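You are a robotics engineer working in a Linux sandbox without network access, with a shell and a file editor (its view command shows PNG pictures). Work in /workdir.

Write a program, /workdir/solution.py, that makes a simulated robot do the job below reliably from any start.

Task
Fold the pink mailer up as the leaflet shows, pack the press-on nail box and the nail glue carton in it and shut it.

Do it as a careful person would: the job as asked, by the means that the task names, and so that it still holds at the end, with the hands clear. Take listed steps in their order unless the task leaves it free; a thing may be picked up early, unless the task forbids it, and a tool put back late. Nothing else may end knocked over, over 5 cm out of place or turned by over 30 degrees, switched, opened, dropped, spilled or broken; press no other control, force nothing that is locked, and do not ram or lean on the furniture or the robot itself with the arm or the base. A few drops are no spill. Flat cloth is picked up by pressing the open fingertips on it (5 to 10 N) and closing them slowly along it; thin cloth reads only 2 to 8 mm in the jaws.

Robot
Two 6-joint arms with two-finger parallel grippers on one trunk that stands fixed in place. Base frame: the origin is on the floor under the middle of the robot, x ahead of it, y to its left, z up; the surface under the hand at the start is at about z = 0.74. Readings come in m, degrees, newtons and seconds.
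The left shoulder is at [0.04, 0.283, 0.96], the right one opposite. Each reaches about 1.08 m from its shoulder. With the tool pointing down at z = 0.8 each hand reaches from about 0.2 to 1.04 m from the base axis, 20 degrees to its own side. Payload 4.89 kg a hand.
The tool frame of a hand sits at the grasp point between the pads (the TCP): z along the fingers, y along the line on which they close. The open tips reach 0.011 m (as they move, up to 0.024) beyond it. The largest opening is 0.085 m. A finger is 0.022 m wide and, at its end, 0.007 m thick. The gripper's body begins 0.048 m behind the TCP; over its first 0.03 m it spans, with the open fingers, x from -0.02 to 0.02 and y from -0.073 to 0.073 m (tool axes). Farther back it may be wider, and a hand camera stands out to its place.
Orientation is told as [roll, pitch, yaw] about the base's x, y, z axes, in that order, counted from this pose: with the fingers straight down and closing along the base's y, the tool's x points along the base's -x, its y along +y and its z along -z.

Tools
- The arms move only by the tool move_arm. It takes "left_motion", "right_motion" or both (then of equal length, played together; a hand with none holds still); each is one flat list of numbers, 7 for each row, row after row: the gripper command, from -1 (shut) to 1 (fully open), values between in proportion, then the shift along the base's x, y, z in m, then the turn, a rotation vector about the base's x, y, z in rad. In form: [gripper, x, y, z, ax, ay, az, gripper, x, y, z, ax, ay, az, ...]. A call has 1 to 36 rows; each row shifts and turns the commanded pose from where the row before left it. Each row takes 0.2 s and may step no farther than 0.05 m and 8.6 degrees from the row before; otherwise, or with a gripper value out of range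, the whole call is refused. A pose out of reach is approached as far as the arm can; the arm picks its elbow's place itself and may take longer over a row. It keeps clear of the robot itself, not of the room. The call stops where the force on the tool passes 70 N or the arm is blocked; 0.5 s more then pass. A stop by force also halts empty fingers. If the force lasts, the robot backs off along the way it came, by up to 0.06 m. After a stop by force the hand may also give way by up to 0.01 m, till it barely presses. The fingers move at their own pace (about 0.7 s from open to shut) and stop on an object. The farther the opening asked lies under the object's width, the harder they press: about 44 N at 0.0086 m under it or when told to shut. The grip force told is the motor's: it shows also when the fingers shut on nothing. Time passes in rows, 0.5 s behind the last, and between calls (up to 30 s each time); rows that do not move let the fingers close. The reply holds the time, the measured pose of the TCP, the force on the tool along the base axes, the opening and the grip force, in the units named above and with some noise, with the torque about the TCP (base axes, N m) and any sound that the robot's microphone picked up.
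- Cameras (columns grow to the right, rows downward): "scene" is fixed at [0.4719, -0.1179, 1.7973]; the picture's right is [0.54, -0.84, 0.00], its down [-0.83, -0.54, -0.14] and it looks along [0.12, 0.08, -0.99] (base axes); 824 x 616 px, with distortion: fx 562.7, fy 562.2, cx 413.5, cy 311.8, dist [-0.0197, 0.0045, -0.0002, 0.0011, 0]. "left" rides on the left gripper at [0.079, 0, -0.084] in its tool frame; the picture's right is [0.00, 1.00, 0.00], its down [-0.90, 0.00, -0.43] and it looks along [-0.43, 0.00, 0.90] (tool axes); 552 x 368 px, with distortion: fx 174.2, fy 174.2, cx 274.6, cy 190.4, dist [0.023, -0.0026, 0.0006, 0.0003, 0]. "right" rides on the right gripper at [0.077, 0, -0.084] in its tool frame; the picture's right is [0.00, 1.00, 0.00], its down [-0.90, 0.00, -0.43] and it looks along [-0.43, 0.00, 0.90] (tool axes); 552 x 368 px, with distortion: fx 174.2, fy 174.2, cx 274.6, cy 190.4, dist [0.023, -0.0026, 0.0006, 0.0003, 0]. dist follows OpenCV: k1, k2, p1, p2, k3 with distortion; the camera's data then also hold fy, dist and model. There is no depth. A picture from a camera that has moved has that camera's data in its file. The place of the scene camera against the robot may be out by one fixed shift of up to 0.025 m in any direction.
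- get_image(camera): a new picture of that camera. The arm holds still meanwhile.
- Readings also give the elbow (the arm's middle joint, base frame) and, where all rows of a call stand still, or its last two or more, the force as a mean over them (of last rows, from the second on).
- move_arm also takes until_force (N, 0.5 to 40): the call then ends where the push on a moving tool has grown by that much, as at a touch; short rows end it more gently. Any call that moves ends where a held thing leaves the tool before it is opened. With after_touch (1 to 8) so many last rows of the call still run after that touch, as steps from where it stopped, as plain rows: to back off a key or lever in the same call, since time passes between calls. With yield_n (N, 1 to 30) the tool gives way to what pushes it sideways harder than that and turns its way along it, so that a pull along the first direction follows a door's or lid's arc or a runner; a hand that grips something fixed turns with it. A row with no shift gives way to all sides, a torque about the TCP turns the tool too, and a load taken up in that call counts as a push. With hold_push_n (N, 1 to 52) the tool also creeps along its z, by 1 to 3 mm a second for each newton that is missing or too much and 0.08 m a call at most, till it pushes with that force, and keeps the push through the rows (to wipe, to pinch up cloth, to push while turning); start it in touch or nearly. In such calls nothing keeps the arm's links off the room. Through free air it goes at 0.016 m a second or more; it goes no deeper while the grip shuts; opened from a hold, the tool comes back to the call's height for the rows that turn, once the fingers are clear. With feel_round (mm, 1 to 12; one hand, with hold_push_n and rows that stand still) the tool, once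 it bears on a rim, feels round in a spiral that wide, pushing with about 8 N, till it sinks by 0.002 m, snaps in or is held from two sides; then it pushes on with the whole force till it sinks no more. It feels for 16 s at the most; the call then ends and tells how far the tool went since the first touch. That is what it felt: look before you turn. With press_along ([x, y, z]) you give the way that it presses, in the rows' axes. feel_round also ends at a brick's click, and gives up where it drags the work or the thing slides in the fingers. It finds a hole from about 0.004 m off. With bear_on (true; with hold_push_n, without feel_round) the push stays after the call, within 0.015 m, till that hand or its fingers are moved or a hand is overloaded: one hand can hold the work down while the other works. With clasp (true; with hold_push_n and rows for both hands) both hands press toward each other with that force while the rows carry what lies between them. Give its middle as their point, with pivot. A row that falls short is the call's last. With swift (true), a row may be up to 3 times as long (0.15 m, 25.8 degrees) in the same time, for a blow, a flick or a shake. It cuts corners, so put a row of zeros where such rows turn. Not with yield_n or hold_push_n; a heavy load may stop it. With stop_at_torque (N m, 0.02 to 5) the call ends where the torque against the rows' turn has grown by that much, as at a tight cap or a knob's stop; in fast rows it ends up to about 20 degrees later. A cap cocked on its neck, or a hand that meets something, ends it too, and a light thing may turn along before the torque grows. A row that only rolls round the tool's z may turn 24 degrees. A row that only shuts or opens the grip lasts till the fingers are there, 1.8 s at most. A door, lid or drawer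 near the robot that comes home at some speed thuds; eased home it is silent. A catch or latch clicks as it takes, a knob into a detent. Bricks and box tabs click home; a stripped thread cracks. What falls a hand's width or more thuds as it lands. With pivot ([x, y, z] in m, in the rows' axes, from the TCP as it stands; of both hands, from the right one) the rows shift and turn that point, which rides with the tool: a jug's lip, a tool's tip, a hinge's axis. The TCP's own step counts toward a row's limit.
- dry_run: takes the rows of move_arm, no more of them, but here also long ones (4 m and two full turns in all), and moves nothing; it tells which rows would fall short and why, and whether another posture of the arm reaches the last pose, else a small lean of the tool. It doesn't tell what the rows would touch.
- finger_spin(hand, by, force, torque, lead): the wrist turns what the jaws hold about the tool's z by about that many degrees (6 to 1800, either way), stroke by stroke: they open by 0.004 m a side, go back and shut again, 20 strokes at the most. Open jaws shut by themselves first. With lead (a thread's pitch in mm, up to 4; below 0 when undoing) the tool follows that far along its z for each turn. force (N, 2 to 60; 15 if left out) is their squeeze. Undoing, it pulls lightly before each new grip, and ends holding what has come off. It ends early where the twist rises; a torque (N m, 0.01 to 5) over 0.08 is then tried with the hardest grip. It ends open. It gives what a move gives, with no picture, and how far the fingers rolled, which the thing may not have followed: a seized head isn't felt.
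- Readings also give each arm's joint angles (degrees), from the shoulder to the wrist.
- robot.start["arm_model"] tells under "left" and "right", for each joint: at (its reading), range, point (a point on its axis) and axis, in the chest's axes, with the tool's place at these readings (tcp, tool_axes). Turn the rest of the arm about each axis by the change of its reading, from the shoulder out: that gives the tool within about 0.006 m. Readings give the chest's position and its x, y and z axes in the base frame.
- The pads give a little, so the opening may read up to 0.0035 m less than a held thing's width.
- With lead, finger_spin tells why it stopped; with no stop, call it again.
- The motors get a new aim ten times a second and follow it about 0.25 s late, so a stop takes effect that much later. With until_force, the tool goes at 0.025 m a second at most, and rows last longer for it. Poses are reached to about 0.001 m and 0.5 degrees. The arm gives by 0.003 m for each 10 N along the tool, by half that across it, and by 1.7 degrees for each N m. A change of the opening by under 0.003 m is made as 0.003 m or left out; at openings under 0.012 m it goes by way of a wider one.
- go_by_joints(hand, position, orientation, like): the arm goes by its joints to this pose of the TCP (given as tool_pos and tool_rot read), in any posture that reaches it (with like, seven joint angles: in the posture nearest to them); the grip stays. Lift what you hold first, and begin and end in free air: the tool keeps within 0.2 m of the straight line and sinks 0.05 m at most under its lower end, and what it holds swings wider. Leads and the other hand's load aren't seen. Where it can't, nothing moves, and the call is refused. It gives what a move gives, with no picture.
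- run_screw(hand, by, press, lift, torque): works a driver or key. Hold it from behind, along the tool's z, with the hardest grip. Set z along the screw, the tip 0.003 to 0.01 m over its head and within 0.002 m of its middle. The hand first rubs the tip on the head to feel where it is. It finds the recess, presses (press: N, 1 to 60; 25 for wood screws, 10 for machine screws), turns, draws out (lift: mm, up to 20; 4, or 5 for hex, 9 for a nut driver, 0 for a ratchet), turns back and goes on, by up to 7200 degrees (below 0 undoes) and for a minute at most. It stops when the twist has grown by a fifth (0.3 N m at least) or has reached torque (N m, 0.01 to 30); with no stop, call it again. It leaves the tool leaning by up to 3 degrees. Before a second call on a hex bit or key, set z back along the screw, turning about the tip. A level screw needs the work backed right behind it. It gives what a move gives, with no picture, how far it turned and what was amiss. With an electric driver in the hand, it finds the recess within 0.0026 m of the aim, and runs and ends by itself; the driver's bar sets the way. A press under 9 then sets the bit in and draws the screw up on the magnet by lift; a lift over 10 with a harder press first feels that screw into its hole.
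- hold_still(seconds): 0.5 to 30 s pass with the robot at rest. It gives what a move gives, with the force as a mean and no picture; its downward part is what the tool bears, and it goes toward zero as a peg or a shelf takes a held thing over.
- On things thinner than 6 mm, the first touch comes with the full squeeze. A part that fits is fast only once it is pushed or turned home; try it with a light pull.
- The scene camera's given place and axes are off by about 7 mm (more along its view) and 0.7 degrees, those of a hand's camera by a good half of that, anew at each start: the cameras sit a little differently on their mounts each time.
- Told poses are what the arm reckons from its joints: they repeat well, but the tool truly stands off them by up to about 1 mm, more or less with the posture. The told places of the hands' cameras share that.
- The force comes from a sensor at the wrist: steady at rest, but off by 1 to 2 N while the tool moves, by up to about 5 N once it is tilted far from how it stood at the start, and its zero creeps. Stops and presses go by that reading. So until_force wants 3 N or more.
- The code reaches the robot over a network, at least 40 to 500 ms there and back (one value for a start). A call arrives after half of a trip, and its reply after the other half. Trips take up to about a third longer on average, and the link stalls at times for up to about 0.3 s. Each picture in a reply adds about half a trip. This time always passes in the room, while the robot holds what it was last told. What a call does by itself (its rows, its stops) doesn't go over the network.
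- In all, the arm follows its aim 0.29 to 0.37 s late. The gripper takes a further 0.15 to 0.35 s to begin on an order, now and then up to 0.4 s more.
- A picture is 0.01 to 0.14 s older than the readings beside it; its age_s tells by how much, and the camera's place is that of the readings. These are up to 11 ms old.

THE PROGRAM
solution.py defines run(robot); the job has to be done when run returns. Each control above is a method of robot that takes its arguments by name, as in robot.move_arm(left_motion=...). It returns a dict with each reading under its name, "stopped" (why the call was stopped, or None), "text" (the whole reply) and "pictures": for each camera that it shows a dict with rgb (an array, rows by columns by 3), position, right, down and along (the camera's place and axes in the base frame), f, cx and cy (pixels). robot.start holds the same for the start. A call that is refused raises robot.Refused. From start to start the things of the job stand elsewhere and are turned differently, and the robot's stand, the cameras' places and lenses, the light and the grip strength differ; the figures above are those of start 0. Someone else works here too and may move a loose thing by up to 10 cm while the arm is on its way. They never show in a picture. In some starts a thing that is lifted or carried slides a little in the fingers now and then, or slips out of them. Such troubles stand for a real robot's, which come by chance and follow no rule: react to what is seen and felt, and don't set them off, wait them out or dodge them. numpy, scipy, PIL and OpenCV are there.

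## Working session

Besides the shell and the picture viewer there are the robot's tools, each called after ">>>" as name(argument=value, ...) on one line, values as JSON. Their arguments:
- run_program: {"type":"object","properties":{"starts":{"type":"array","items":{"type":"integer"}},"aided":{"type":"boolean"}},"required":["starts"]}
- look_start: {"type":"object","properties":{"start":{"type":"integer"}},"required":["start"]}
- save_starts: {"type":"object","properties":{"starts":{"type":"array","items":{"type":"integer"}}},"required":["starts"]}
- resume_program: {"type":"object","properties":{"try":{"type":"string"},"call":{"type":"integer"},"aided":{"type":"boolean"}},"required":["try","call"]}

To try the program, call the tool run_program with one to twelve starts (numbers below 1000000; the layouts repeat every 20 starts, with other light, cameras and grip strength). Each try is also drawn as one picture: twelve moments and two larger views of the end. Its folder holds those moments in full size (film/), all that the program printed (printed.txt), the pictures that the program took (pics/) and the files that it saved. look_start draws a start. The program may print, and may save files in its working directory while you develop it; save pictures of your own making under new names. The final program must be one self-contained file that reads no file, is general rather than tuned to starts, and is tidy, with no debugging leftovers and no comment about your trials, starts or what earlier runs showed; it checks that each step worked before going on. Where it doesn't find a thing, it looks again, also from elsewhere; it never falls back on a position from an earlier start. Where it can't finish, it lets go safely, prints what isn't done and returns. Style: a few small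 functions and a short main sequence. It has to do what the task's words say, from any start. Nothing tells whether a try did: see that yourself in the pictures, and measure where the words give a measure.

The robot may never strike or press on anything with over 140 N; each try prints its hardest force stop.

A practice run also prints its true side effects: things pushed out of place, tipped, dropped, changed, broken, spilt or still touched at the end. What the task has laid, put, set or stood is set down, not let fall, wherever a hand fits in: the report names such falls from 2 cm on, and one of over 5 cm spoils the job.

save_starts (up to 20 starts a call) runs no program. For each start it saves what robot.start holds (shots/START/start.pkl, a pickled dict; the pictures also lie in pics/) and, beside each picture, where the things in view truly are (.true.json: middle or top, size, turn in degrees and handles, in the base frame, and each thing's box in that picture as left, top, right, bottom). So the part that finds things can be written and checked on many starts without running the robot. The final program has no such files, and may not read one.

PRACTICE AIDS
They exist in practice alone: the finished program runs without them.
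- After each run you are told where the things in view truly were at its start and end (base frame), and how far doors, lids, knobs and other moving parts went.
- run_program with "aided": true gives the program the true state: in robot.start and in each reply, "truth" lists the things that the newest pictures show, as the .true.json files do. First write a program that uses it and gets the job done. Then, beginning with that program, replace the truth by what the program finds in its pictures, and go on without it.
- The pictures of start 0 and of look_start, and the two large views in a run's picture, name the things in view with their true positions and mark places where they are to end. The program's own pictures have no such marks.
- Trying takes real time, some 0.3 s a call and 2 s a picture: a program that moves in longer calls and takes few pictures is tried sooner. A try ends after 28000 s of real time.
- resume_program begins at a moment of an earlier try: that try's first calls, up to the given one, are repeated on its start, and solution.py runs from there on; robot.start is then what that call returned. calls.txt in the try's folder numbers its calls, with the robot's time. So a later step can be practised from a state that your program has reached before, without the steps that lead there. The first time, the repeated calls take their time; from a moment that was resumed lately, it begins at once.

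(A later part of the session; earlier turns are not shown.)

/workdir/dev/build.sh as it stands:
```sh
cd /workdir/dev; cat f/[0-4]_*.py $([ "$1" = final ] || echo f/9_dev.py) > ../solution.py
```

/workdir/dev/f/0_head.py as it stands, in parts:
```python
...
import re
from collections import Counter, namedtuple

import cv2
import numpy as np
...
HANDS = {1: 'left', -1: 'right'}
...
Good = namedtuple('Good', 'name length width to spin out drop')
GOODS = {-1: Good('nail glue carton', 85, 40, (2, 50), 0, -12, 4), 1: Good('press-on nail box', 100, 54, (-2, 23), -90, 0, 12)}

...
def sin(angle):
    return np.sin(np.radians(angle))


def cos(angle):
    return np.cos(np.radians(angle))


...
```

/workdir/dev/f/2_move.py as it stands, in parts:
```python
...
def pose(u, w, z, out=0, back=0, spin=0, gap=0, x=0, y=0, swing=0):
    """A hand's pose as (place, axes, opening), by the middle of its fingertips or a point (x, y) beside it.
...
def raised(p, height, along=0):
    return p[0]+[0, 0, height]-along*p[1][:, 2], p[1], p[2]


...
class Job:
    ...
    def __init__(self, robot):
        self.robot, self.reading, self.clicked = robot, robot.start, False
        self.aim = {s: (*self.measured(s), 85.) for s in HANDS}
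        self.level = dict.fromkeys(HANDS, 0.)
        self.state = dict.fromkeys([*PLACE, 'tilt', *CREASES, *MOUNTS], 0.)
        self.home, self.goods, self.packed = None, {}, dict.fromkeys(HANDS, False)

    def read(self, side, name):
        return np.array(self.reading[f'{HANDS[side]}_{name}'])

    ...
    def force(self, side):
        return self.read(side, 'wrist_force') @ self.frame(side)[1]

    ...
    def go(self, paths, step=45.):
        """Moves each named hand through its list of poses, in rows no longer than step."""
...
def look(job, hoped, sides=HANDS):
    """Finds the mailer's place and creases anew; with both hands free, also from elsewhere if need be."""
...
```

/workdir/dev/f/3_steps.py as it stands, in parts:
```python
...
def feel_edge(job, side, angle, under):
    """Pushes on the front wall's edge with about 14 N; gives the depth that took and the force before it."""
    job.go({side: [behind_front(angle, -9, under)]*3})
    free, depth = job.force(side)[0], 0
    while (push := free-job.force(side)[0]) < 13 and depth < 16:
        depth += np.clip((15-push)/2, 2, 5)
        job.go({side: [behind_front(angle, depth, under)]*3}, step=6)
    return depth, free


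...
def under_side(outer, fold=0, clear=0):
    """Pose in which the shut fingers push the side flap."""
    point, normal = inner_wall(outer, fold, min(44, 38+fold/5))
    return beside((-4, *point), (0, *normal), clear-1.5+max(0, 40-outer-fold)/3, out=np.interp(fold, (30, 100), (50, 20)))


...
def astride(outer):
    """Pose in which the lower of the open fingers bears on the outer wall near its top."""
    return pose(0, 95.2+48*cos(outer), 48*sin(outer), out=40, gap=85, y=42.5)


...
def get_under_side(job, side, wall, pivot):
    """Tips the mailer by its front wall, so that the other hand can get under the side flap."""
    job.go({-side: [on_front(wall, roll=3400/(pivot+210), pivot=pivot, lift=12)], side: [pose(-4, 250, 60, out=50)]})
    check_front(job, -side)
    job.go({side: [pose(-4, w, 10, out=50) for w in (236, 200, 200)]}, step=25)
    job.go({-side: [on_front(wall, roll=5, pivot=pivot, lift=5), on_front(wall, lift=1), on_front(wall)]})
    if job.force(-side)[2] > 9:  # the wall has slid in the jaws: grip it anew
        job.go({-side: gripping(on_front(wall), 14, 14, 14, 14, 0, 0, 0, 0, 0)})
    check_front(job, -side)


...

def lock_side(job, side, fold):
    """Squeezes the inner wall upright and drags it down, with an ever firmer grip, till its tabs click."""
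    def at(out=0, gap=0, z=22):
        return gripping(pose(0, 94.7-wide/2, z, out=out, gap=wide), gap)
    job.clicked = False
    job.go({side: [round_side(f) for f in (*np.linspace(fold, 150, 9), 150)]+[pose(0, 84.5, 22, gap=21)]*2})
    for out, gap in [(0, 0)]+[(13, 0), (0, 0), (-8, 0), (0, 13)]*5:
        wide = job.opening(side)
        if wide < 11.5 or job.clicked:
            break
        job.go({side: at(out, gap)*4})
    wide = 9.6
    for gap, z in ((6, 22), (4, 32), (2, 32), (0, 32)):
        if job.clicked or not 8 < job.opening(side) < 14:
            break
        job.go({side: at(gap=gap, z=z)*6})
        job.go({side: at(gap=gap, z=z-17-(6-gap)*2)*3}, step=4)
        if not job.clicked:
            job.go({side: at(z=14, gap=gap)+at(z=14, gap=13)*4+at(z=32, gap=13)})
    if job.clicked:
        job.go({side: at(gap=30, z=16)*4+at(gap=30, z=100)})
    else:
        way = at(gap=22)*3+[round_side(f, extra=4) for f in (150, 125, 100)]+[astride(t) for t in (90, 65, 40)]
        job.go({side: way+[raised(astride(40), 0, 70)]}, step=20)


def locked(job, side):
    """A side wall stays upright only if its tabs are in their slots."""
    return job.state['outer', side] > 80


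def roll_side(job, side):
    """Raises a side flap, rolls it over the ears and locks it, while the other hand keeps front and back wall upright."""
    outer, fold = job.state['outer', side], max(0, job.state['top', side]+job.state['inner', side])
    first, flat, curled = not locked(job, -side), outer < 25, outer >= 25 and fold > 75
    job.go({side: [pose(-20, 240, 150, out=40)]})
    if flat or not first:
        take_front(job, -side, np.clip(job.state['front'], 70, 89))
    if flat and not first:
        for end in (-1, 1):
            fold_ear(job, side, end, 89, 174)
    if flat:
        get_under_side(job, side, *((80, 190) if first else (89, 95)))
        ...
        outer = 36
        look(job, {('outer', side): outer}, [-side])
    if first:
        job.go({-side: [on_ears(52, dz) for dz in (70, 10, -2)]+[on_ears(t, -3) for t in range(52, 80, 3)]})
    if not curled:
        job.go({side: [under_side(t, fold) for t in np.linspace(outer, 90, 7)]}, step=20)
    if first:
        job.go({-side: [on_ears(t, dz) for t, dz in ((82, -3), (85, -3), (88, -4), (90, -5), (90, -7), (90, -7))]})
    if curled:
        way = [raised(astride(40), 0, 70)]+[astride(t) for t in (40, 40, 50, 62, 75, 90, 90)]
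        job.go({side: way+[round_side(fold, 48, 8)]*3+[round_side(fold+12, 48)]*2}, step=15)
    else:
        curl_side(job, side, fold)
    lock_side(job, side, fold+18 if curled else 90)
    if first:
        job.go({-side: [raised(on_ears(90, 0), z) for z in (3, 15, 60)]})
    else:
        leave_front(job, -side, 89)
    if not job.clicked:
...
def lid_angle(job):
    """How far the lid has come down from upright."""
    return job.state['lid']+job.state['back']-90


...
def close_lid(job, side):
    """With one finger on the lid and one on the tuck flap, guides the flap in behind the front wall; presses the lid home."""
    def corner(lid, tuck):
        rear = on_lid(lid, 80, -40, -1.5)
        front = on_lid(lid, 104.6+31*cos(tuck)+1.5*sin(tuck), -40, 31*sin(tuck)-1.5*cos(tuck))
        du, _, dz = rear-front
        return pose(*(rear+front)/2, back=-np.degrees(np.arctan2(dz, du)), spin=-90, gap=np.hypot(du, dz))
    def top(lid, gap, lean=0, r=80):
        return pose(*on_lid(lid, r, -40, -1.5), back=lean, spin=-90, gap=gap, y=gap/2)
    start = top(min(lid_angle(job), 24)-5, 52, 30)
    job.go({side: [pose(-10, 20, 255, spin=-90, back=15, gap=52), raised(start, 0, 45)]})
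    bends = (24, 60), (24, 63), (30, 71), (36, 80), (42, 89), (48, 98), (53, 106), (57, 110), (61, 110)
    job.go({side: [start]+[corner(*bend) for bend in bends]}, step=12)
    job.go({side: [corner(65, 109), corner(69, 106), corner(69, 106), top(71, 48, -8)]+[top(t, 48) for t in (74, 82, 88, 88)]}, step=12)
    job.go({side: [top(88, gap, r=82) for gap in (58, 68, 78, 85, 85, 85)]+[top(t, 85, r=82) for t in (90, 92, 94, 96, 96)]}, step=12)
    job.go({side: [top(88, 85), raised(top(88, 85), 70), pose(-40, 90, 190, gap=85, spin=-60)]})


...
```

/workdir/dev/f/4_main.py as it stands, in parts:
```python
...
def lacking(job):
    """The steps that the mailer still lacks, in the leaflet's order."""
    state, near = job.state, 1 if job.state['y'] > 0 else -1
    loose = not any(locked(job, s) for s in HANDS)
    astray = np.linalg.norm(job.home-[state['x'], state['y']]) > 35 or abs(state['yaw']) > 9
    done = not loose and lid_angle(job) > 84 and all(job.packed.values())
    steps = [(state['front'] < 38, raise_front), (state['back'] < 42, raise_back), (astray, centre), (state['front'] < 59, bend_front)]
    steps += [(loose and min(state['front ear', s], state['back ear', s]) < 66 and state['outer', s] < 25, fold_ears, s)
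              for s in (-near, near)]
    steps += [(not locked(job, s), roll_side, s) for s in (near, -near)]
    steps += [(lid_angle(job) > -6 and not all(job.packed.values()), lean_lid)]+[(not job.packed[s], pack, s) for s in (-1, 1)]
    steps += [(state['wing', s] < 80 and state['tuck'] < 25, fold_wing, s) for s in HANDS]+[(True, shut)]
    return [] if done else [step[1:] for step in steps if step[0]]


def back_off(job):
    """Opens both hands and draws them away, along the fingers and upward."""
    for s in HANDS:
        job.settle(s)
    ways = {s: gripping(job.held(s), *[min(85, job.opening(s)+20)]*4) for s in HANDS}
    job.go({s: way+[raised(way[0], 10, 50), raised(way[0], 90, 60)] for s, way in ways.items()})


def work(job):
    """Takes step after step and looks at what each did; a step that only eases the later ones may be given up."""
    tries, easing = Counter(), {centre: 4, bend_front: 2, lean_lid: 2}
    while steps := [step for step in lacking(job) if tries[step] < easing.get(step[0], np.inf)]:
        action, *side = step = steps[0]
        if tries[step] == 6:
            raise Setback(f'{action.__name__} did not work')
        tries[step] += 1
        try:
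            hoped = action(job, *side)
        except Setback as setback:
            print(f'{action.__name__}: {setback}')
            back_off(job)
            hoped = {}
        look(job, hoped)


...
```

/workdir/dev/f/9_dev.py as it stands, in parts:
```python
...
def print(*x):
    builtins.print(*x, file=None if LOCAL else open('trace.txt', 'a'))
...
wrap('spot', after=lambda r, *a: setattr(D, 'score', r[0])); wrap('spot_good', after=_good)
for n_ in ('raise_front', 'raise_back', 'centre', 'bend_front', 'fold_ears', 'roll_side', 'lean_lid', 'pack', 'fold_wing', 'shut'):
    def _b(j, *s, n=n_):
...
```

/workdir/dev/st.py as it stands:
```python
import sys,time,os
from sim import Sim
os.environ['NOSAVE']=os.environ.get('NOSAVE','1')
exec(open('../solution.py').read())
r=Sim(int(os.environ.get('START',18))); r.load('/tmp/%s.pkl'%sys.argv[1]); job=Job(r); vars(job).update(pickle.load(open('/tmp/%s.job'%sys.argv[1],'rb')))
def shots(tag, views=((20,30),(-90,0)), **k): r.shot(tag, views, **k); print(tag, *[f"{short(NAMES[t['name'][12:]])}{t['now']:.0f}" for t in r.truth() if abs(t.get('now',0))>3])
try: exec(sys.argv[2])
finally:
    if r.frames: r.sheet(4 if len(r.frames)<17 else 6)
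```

```bash
cd /workdir; grep -ho 'sound.*\|heard.*\|[^|]*click.*' runs/032_start*/trace.txt | sed 's/.*g[0-9]* //' | sort | uniq -c | sort -rn | head -5; cd dev; python3 - <<'E'
s=open('f/3_steps.py').read()
def rep(a,b):
    global s
    assert s.count(a)==1,a
    s=s.replace(a,b)
rep('''with about 14 N; gives''','''with about 15 N; gives''')
rep('''[0]) < 13 and depth < 16:
        depth += np.clip((15-push)/2, 2, 5)''','''[0]) < 14 and depth < 16:
        depth += np.clip((16-push)/2, 1.5, 5)''')
rep('''out=np.interp(fold, (30, 100), (50, 20)))''','''out=min(np.interp(fold, (30, 100), (50, 20)), 37+outer/3))''')
rep('''side: [pose(-4, 250, 60, out=50)]})''','''side: [pose(-4, 250, 60, out=43)]})''')
rep('''pose(-4, w, 10, out=50) for w''','''pose(-4, w, 10, out=43) for w''')
rep('''def lock_side(job''','''def press_ridge(job, side, outer, stays=False):
    """Sets the rolled wall upright by its ridge and presses that flat, which also leaves its stiff crease softer."""
    def at(angle, clear):
        return raised(pose(-6, 93.2+65*cos(angle+3), 1.5+65*sin(angle+3), out=1.2*(90-angle), spin=-90), 0, clear)
    arc = np.linspace(outer, 90, 8)
    job.go({side: [at(outer, 70)]+[at(outer, 10)]*3})
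    free = job.force(side)[2]
    job.go({side: [at(t, -2.5) for t in arc]}, step=8)
    press(job, side, at(90, -2.5), 45, free)
    job.go({side: [at(t, -3) for t in arc[::-1]]+[at(outer, 15)]}, step=8)
    job.go({side: [at(outer, 70)]})


def lock_side(job''')
s=s.replace("outer, stays=False)","outer)")
rep('''        if wide < 11.5 or job.clicked:''','''        if job.clicked or not 11.5 < wide < 27:''')
rep('''def locked(job, side):
    """A side wall stays upright only if its tabs are in their slots."""
    return job.state['outer', side] > 80
''','''def upright(side):
    return {('outer', side): 90, ('top', side): 82, ('inner', side): 98, ('front ear', side): 90, ('back ear', side): 90,
            'front': 89, 'back': 89}


def press_home(job, side):
    """Drives home the tabs of a side wall that already stands in its slots."""
    press_ridge(job, side, 90)
    job.locked[side] = True
    return upright(side)
''')
rep('''first, flat, curled = not locked(job, -side), outer < 25, outer >= 25 and fold > 75''','''first, flat, curled = not job.locked[-side], outer < 25 and fold <= 75, fold > 75''')
rep('''    if curled:
        way = [raised(astride(40), 0, 70)]+[astride(t) for t in (40, 40, 50, 62, 75, 90, 90)]
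''','''    if curled and outer > 40:
        press_ridge(job, side, outer)
        fold = max(fold, 112)
    if curled:
        low = np.clip(outer-20, 10, 32)
        way = [raised(astride(low), 0, 70)]*4+[astride(t) for t in (low, *np.linspace(low, 90, 7), 90)]
''')
rep('''    if not job.clicked:
        return {('outer', side): 52, ('top', side): 38, ('inner', side): 70}
    return {('outer', side): 90, ('top', side): 82, ('inner', side): 98, ('front ear', side): 90, ('back ear', side): 90,
            'front': 89, 'back': 89}
''','''    job.locked[side] = job.clicked
    return upright(side) if job.clicked else {('outer', side): 52, ('top', side): 38, ('inner', side): 70}
''')
rep('''(48, 98), (53, 106), (57, 110), (61, 110)''','''(48, 99), (53, 108), (57, 114), (61, 116)''')
rep('''[corner(65, 109), corner(69, 106), corner(69, 106)''','''[corner(65, 115), corner(69, 110), corner(69, 110)''')
s+='''

def press_lid(job):
    """Presses on a lid that is tucked in but does not look quite flat."""
    job.go({1: [pose(-35, 40, 150)]})
    job.go({1: [pose(-35, 40, z) for z in (100, 56, 56, 56, 100, 150)]}, step=10)
    return {'lid': 91}
'''
open('f/3_steps.py','w').write(s)
s=open('f/0_head.py').read(); rep('(-2, 23)','(-2, 27)'); open('f/0_head.py','w').write(s)
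s=open('f/2_move.py').read()
rep("self.home, self.goods, self.packed = None, {}, dict.fromkeys(HANDS, False)","self.home, self.first_x, self.goods = None, None, {}\n        self.locked, self.packed = dict.fromkeys(HANDS, False), dict.fromkeys(HANDS, False)")
open('f/2_move.py','w').write(s)
s=open('f/4_main.py').read()
a=s.index('    loose = not any'); b=s.index('def back_off')
s=s[:a]+'''    loose, empty, lid = not any(job.locked.values()), not all(job.packed.values()), lid_angle(job)
    astray = np.linalg.norm(job.home-[state['x'], state['y']]) > 35 or abs(state['yaw']) > 9
    steps = [(loose and state['front'] < 38, raise_front), (loose and state['back'] < 42, raise_back)]
    steps += [(empty and astray, centre), (loose and state['front'] < 59, bend_front)]
    steps += [(loose and min(state['front ear', s], state['back ear', s]) < 66 and state['outer', s] < 25, fold_ears, s)
              for s in (-near, near)]
    steps += [(not job.locked[s], press_home if state['outer', s] > 80 else roll_side, s) for s in (near, -near)]
    steps += [(empty and lid > -6, lean_lid)]+[(not job.packed[s], pack, s) for s in (-1, 1)]
    steps += [(state['wing', s] < 80 and state['tuck'] < 25 and lid < 30, fold_wing, s) for s in HANDS]
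    steps += [(lid < 68, shut), (lid < 87, press_lid)]
    return [step[1:] for step in steps if step[0]]


'''+s[b:]
rep('''    job.go({s: way+[raised(way[0], 10, 50), raised(way[0], 90, 60)] for s, way in ways.items()})
''','''    for s, way in ways.items():
        with suppress(Setback, job.robot.Refused):
            job.go({s: way+[raised(way[0], 10, 50), raised(way[0], 90, 60)]})
''')
rep("lean_lid: 2}","lean_lid: 2, press_lid: 1}")
open('f/4_main.py','w').write(s)
s=open('f/0_head.py').read(); rep('from collections import Counter, namedtuple\n','from collections import Counter, namedtuple\nfrom contextlib import suppress\n'); open('f/0_head.py','w').write(s)
s=open('f/9_dev.py').read(); rep("'fold_wing', 'shut')","'fold_wing', 'shut', 'press_home', 'press_lid')"); open('f/9_dev.py','w').write(s)
E
sh build.sh; cat > /tmp/h.py <<'E'
side=-1
job.locked={1:False,-1:False}
_p=press
def press(job,side,*a):
    shots('pre',((0,0),),span=.25,at=(0,-85,60)); _p(job,side,*a); shots('pressed',((0,0),(30,30)),span=.25,at=(0,-85,60)); print(job.force(side).round())
_l=lock_side
def lock_side(job,side,f):
    shots('lock',((0,0),),span=.25,at=(0,-85,60)); _l(job,side,f); shots('after',((0,0),),span=.25,at=(0,-85,60))
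for k in range(3):
    look(job, roll_side(job,side))
    if job.locked[side]: break
E
HARD=1.7 MU=0.5 python3 st.py roll_side-1 "$(cat /tmp/h.py)"
```

```text
     19 heard: click, click
      1 left the tool; the commanded pose is now the measured one
   [sim 195.0] contact right inner wall / right_fola 1.2 N
roll_side-1. c9 p1 t204 494,-66,-0 q0.97 [-0.1 -0.3 -0.1] F64 B61 lFE81/85 lBE79 rFE81/85 rBE78 rO41
   [sim 211.1] contact left_cpla / lid 0.4 N
lock F87 B83 lFE109 lBE103 rFE87 rBE86 rO70 rT4 rI102
after F86 B83 lFE108 lBE101 rFE85 rBE82 rO46 rI61
roll_side-1 c21 p3 t234 494,-43,-0 q0.95 [+0.1 -0.3 -0.0] rO44 rT22/0 rI37/61
   [sim 245.3] contact left lid wing / left_cpla 0.4 N
lock F81 B80 lFE100 lBE96 rFE85 rBE82 rO47 rI68
   [sim 256.1] contact right inner wall / right_knka 4.7 N
   [sim 257.5] contact right inner wall / right_palm 0.7 N
   [sim 257.7] contact right wall top / right_knkb 0.8 N
   [sim 257.9] contact right inner wall / right_knkb 6.6 N
after F80 B78 lFE100 lBE95 rFE85 rBE82 rO28 rI61
roll_side-1 c35 p5 t267 493,-29,0 q0.95 [+0.1 -0.4 -0.0] rO27 rT17/-0 rI44/61
lock F80 B79 lFE101 lBE97 rFE85 rBE82 rO47 rI67
after F80 B78 lFE102 lBE98 rFE85 rBE82 rO28 rI61
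roll_side-1 c49 p7 t300 491,-13,0 q0.96 [+0.1 -0.3 +0.1]
```

View /workdir/view/s.png

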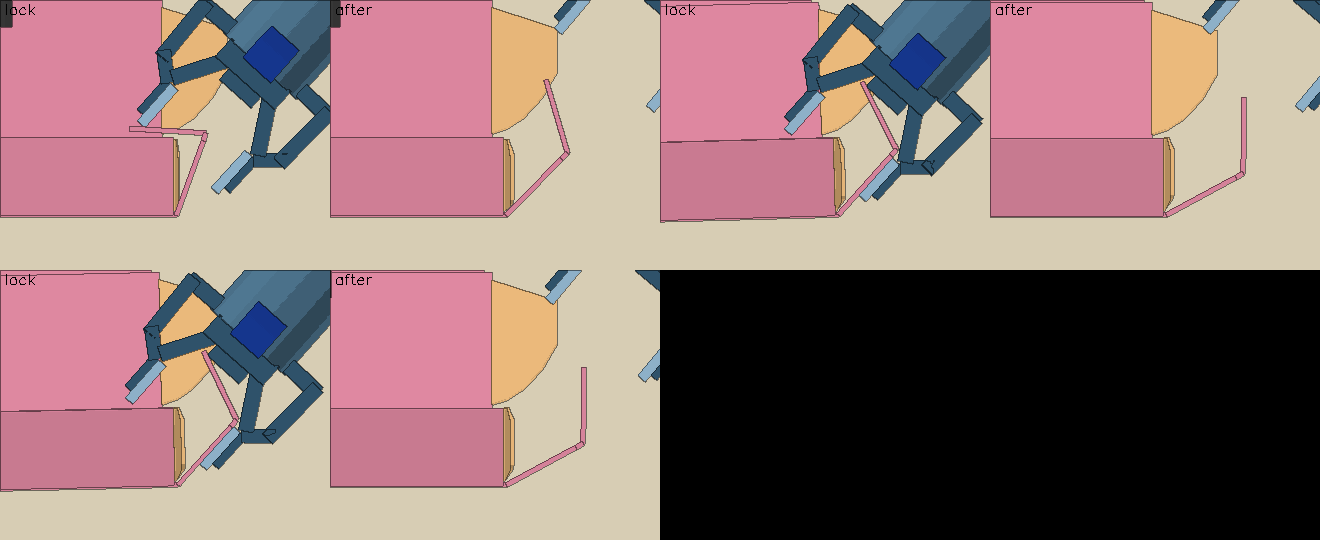

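```bash
cd /workdir; ls; ls dev dev/f runs | head -120
```

```text
dev
pics
runs
shots
solution.py
start0
view
dev:
build.sh
core.py
draw.py
e1.py
e2.py
e3.py
e4.py
e5.py
e6.py
e7.py
f
from.py
lay.py
lib.py
loc.py
loc0.py
m1.py
m2.py
m3.py
mr.py
prof.py
res.py
see.py
sheet.py
show.py
sim.py
st.py
steps.py
steps2.py
steps_032.py
steps_old1.py
steps_old2.py
steps_old3.py
t1.py
t2.py
t3.py
t4.py
vis.py
vt.py
vt2.py

dev/f:
0_head.py
1_see.py
2_move.py
3_steps.py
4_main.py
9_dev.py

runs:
002_start9
003_start9
004_start9
005_start9
006_start9
007_start9
008_start9
009_start9
010_start3
010_start9
011_start3
011_start9
012_start2
012_start9
013_start2
013_start9
014_start9
015_start2
015_start9
016_start2
016_start9
017_start2
017_start9
018_start2
018_start9
019_start2
020_start2
021_start2
021_start5
021_start7
021_start9
022_start2
022_start5
022_start7
022_start9
023_start2
023_start4
023_start5
023_start9
024_start17
024_start4
024_start5
024_start7
024_start9
025_start7
026_start7
027_start11
027_start17
027_start4
027_start9
028_start11
029_start0
029_start11
029_start18
029_start4
029_start7
029_start9
030_start0
030_start11
030_start18
030_start4
030_start7
030_start9
031_start0
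032_start1
032_start10
032_start11
032_start12
032_start13
```

```bash
cd /workdir; cat dev/f/0_head.py dev/f/1_see.py
```

```text
"""Folds the pink mailer, packs the nail box and the glue carton in it and shuts it.

Lengths are in mm and angles in degrees. Places on the mailer count from the middle of its floor: u toward the lid,
v to its left, z up. The hands are named by their side, 1 (left) or -1; in a hand's poses w = side * v, so that one
path serves either hand. After each step both hand cameras look, a jointed model of the blank is fitted to their
pictures, and the next step is the first one that the mailer still lacks.
"""
import itertools
import re
from collections import Counter, namedtuple
from contextlib import suppress

import cv2
import numpy as np
from scipy.spatial.transform import Rotation

HANDS = {1: 'left', -1: 'right'}
TABLE = 740
DOWN = np.diag([-1., 1., -1.])
Good = namedtuple('Good', 'name length width to spin out drop')
GOODS = {-1: Good('nail glue carton', 85, 40, (2, 50), 0, -12, 4), 1: Good('press-on nail box', 100, 54, (-2, 27), -90, 0, 12)}


class Setback(Exception):
    """A step cannot go on."""


def sin(angle):
    return np.sin(np.radians(angle))


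def cos(angle):
    return np.cos(np.radians(angle))


def turn(axes, *angles):
    return Rotation.from_euler(axes, angles if len(axes) > 1 else angles[0], degrees=True).as_matrix()


# ---------------------------------------------------------------- the mailer's model

def both_halves(half):
    return half+[(u, -v) for u, v in half[::-1]]


def blank():
    """The blank's panels, each with its parent, a point and the axis of its crease, and its outline."""
    tuck = [(217.6, 77.1), (249, 77), (257, 75.3), (264, 70.8), (268.6, 64), (270.2, 56)]
    ear = [(57, 90), (57, 136), (60, 139.4), (95, 139.4), (109.5, 113.5), (110.7, 90)]
    wing = [(115.5, 82), (119, 94.5), (127, 106.8), (142.4, 120.8), (162, 131.8), (194, 131.2), (211.6, 82)]
    panels = {'floor': (None, (0, 0), (0, 0), both_halves([(-54, 93), (54, 93)])),
              'front': ('floor', (-54, 0), (0, 1), both_halves([(-112.5, 10), (-112.5, 90), (-54, 90)])),
              'back': ('floor', (54, 0), (0, -1), both_halves([(54, 90), (113, 90)])),
              'lid': ('back', (113, 0), (0, -1), both_halves([(113, 82), (217.6, 82)])),
              'tuck': ('lid', (217.6, 0), (0, -1), both_halves(tuck))}
    for s in HANDS:
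        for name, parent, crease, outline in (
                ('front ear', 'front', 90, [(-u, v) for u, v in ear]),
                ('back ear', 'back', 90, ear),
                ('outer', 'floor', 93.2, [(-55.5, 93.2), (-55.5, 152.4), (55.5, 152.4), (55.5, 93.2)]),
                ('top', ('outer', s), 152.4, [(-52, 152.4), (-52, 159.1), (52, 159.1), (52, 152.4)]),
                ('inner', ('top', s), 159.1, [(-51, 159.1), (-48.3, 216.6), (48.3, 216.6), (51, 159.1)]),
                ('wing', 'lid', 82, wing)):
            panels[name, s] = parent, (0, s*crease), (s, 0), [(u, s*v) for u, v in outline]
    return panels


def rim(corners):
    """Points along an outline; with each, a second one farther along and a third one outside."""
    points = []
    for p, q in zip(corners, np.roll(corners, -1, 0)):
        length = np.linalg.norm(q-p)
        along = (q-p)/length
        outward = np.array([along[1], -along[0]])
        outward *= np.sign((p-corners.mean(0)) @ outward)
        count = int(length/6+0.3)
        points += [p+(q-p)*(k+0.5)/count+[[0, 0], along, outward] for k in range(count)]
    return np.array(points)


PANELS = blank()
CREASES = list(PANELS)[1:]
OUTLINES = {name: np.array(panel[3], float) for name, panel in PANELS.items()}
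RIMS = {name: rim(outline) for name, outline in OUTLINES.items()}
# How far a fit may expect the mailer's place, and each camera's shift and turn on its mount, to be off.
PLACE = {'x': 30, 'y': 30, 'yaw': 10}
MOUNTS = {('mount', s, i): leeway for s in HANDS for i, leeway in enumerate((3, 3, 8, 0.3, 0.3, 0.3))}


def frames(state):
    """Turn and shift that take each panel from the flat blank to where it is."""
    origin = np.array([state['x'], state['y'], TABLE+1.5+54*sin(abs(state['tilt']))])
    placed = {None: (turn('yz', -state['tilt'], state['yaw']), origin)}
    for name, (parent, point, axis, _) in PANELS.items():
        R, t = placed[parent]
        point, bend = np.append(point, 0), cv2.Rodrigues(np.radians(state.get(name, 0))*np.append(axis, 0.))[0]
        placed[name] = R @ bend, t+R @ (point-bend @ point)
    return placed


# ---------------------------------------------------------------- seeing

WOOD = np.array([185, 148, 100])
GRIPPER = [[(34, 40*s, z) for s in HANDS for z in (-60, -80)]]
GRIPPER += [[(13, 40*s, 14), (13, 53*s, 14), (15, 38*s, -25), (15, 58*s, -25)] for s in HANDS]
GRIPPER += [[(18, 38*s, -25), (18, 68*s, -30), (22, 8*s, -70), (18, 76*s, -70)] for s in HANDS]


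def likely(*signs):
    """1 where all these are well above zero, -1 where one is well below."""
    return np.clip(np.min(signs, 0)/0.12, -1, 1)


def across(image, at, normal, offsets):
    return cv2.remap(image, np.float32(at[:, None]+normal[:, None]*offsets[:, None]), None, cv2.INTER_LINEAR)


def disc(radius):
    return cv2.getStructuringElement(cv2.MORPH_ELLIPSE, (2*int(radius)+1,)*2)


class View:
    """A hand camera's picture, with its own gripper masked and its colours balanced on the table's wood."""

    def __init__(self, picture, side, tool):
        self.picture, self.side = picture, side
        self.centre, self.axes = np.array(picture['position'])*1000, np.array([picture[k] for k in ('right', 'down', 'along')])
        parts = [tool[0]+[(x*i, y, z) for x, y, z in part for i in (-1, 1)] @ tool[1].T for part in GRIPPER]
        self.clear = 1-self.fill(cv2.convexHull(np.float32(self.project({}, part))) for part in parts)
        rgb = cv2.GaussianBlur(np.float32(picture['rgb']), (0, 0), 0.8)
        lit = rgb[(self.clear > 0) & (rgb.sum(2) > np.median(rgb.sum(2)))]
        pinkness = np.log(lit+4) @ [1, -2, 1]
        rgb *= WOOD/lit[pinkness <= np.percentile(pinkness, 35)].mean(0)
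        r, g, b = self.logs = np.log(rgb+4).transpose(2, 0, 1)
        self.pinkness, self.pink = rgb @ np.float32([1, -2, 1]), likely(r+b-2*g-0.17)*self.clear
        self.sure = np.float32(cv2.erode(np.uint8(self.pink > 0), disc(1)))-cv2.erode(np.uint8(self.pink < 0), disc(2))

    def like_good(self, side, inside):
        """Likeness to the white and purple box, or to the green carton, which looks redder inside the pink mailer."""
        r, g, b = self.logs
        if side < 0:
            return likely(g-r+(0.35 if inside else 0.1), 4.6-g)
        return np.maximum(likely(2*(b-r+0.3), r-g, r-4), 2*likely(b-r+0.2, r+b-2*g-0.25)+1)

    def project(self, state, points):
        mount = np.array([state.get(('mount', self.side, i), 0.) for i in range(6)])
        q = (points-self.centre) @ self.axes.T @ cv2.Rodrigues(np.radians(mount[3:]))[0]+mount[:3]
        x, y = np.moveaxis(np.clip(q[..., :2]/np.maximum(q[..., 2:], 1), -4, 4), -1, 0)
        (k1, k2, p1, p2, _), r = self.picture['dist'], np.minimum(x*x+y*y, 5)
        k = 1+r*(k1+r*k2)
        x, y = x*k+2*p1*x*y+p2*(r+2*x*x), y*k+p1*(r+2*y*y)+2*p2*x*y
        return np.stack([self.picture['f']*x+self.picture['cx'], self.picture['fy']*y+self.picture['cy']], -1)

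    def on_faces(self, state, placed, points):
        """Pixels of each panel's points, taken on the face that it turns toward the camera."""
        def face(name, R, t):
            return points[name] @ R[:, :2].T+t+R[:, 2]*np.clip(R[:, 2] @ (self.centre-t), -1.5, 1.5)
        return self.project(state, np.concatenate([face(name, *placed[name]) for name in PANELS]))

    def fill(self, polygons):
        mask = np.zeros(self.picture['rgb'].shape[:2], np.uint8)
        for polygon in polygons:
            cv2.fillConvexPoly(mask, np.int32(polygon*8), 1, shift=3)
        return mask

    def silhouette(self, state, placed):
        ends = np.cumsum([len(outline) for outline in OUTLINES.values()])
        return self.fill(np.split(self.on_faces(state, placed, OUTLINES), ends[:-1]))

    def edges(self, state, reach):
        """Which rim points lie on the silhouette, their normals, where the pink ends across each, and whether it does."""
        placed = frames(state)
        at, along, outside = self.on_faces(state, placed, RIMS).transpose(1, 0, 2)
        normal = (along-at)[:, ::-1]*[1, -1]
        normal *= np.sign(np.sum(normal*(outside-at), 1, keepdims=True))/(np.linalg.norm(normal, axis=1, keepdims=True)+1e-9)
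        free = np.float32(self.clear > self.silhouette(state, placed))
        chosen = across(free, at, normal, np.array([2, 3.5])).min(1) > 0.5
        offsets = np.arange(-reach-2, reach+2.1, 0.5)
        profile = across(self.pink, at, normal, offsets)
        drop = np.minimum(profile[:, :-8], -profile[:, 8:])+(profile[:, 3:-5]-profile[:, 5:-3])/2
        best = np.argmax(drop-abs(offsets[4:-4])*0.7/reach, 1)
        at, found = at+normal*offsets[best+4, None], drop[np.arange(len(at)), best] > 0.7
        for _ in range(2):
            profile = across(self.pinkness, at, normal, np.arange(-2.5, 2.6, 0.5))
            share = (profile[:, 1:-1]-profile[:, -1:])/np.maximum(profile[:, :1]-profile[:, -1:], 3)
            at = at+normal*(np.clip(share, 0, 1).sum(1, keepdims=True)-4.5)/2
        return chosen, normal[chosen], at[chosen], found[chosen]


def cover(views, state):
    """Surely pink pixels less surely other ones inside the mailer's silhouettes."""
    placed = frames(state)
    return sum(view.sure[view.silhouette(state, placed) > 0].sum() for view in views)


def refine(views, state, leeway, reaches=(12, 8, 5, 3, 3, 2)):
    """Fits the values named in leeway to the pink's edges; also gives the share of the outline that then fits."""
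    def misses(state):
        placed = frames(state)
        return np.concatenate([np.sum((view.on_faces(state, placed, RIMS)[chosen, 0]-at)*normal, 1)
                               for view, (chosen, normal, at, _) in zip(views, edges)])
    start, stiffness = state, np.array(list(leeway.values()), float)**-2
    for reach in reaches:
        edges = [view.edges(state, reach) for view in views]
        miss, found = misses(state), np.concatenate([edge[3] for edge in edges])
        slopes = np.array([(misses({**state, key: state[key]+0.05})-miss)/0.05 for key in leeway])
        weighted, strayed = slopes*found/(1+(3*miss/reach)**2), np.array([state[key]-start[key] for key in leeway])
        change = np.linalg.solve(weighted @ slopes.T+np.diag(stiffness), weighted @ miss+stiffness*strayed)
        state = {**state, **{key: state[key]-step for key, step in zip(leeway, change)}}
    return state, np.sum(found & (abs(miss) < 1.5))/max(len(miss), 50)


def follow(views, state, hoped):
    """Fits the mailer to the pictures, when its creases may be as before, as hoped, or anywhere else."""
    doubt, expected = 25, {**state, **hoped}  # an unexpected shape has to explain this many pixels more
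    guesses = [{**state, **{key: to+k*(state[key]-to) for key, to in hoped.items()}} for k in (0, 0.2, 0.45, 0.7, 1)]
    guesses = [refine(views, guess, PLACE, (12, 8, 5))[0] for guess in guesses[:5 if hoped else 1]]
    state = max(guesses, key=lambda guess: cover(views, guess)-doubt*(guess is not guesses[0]))
    changes = np.array([0, 4, -4, 8, -8, 16, -16, 25, -25, 35, -35, 45, -45, 57, -57, 70, -70, 90, -90])
    for key in [key for key in CREASES if key in hoped or len(views) > 1]*2:
        angles = np.append(np.clip(expected[key]+changes, -25*(key == 'lid'), max(92, expected[key])), state[key])
        surprise = abs(angles-expected[key])
        angle = angles[np.argmax([cover(views, {**state, key: angle}) for angle in angles]-doubt*(surprise > 1)-surprise/2)]
        if angle != state[key]:
            state = refine(views, {**state, key: angle}, PLACE, (5, 3))[0]
    leeway = {key: 6 if key in hoped or abs(state[key]-expected[key]) > 1 else 1.5 for key in CREASES}
    return refine(views, state, {**PLACE, **dict.fromkeys(hoped, 6), **leeway})


def search(views, state):
    """Finds a mailer that has been moved, on a coarse grid of places and turns and then on a finer one."""
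    for shifts, twists in ((range(-125, 126, 25), range(-48, 49, 16)), (range(-16, 17, 8), range(-12, 13, 4))):
        tried = [{**state, 'x': state['x']+x, 'y': state['y']+y, 'yaw': state['yaw']+yaw}
                 for x, y, yaw in itertools.product(shifts, shifts, twists)]
        state = max(tried, key=lambda guess: cover(views, guess))
    return state


def spot(views, state, likeness, outlines, z, near, span, cell, turns):
    """Matches a flat shape to a plan of the views' likeness at height z; gives the best score, x, y and yaw."""
    reach = max(np.linalg.norm(outline, axis=1).max() for outline in outlines)+12
    half, edge = int(reach/cell), int((span+reach)/cell)
    x, y = np.meshgrid(*(centre+cell*np.arange(-edge, edge+1) for centre in near))
    ground = np.stack([x, y, np.full(x.shape, TABLE+z)], -1)
    plan = np.max([cv2.remap(np.where(view.clear, likeness(view), -1), np.float32(view.project(state, ground)), None,
                             cv2.INTER_LINEAR, borderValue=-1) for view in views], 0)
    plan, found = cv2.morphologyEx(plan, cv2.MORPH_CLOSE, disc(6/cell)), []
    for yaw in turns:
        shape = np.zeros((2*half+1,)*2, np.uint8)
        for outline in outlines:
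            cv2.fillConvexPoly(shape, np.int32((outline @ turn('z', -yaw)[:2, :2]/cell+half)*8), 1, shift=3)
        ring = cv2.dilate(shape, disc(9/cell))-shape
        scores = cv2.matchTemplate(plan, np.float32(shape/shape.sum()-0.5*ring/ring.sum()), cv2.TM_CCORR)
        _, score, _, (i, j) = cv2.minMaxLoc(scores)
        found.append((score, x[j+half, i+half], y[j+half, i+half], yaw))
    return max(found)


def spot_good(views, state, side, near, span, z=17, inside=False):
    """A good's x, y and yaw if the views show its top within this span, else None."""
    def match(*where):
        return spot(views, state, lambda view: view.like_good(side, inside), [outline], z, *where)
    outline = np.array(both_halves([(-1, 1), (1, 1)]))*GOODS[side][1:3]/2
    _, x, y, yaw = match(near, span, 3, range(-90, 90, 6))
    score, *place = match((x, y), 25, 1, yaw+np.arange(-12, 13, 1.5))
    return np.array(place) if score > (0.95 if side > 0 else 0.6) else None
```

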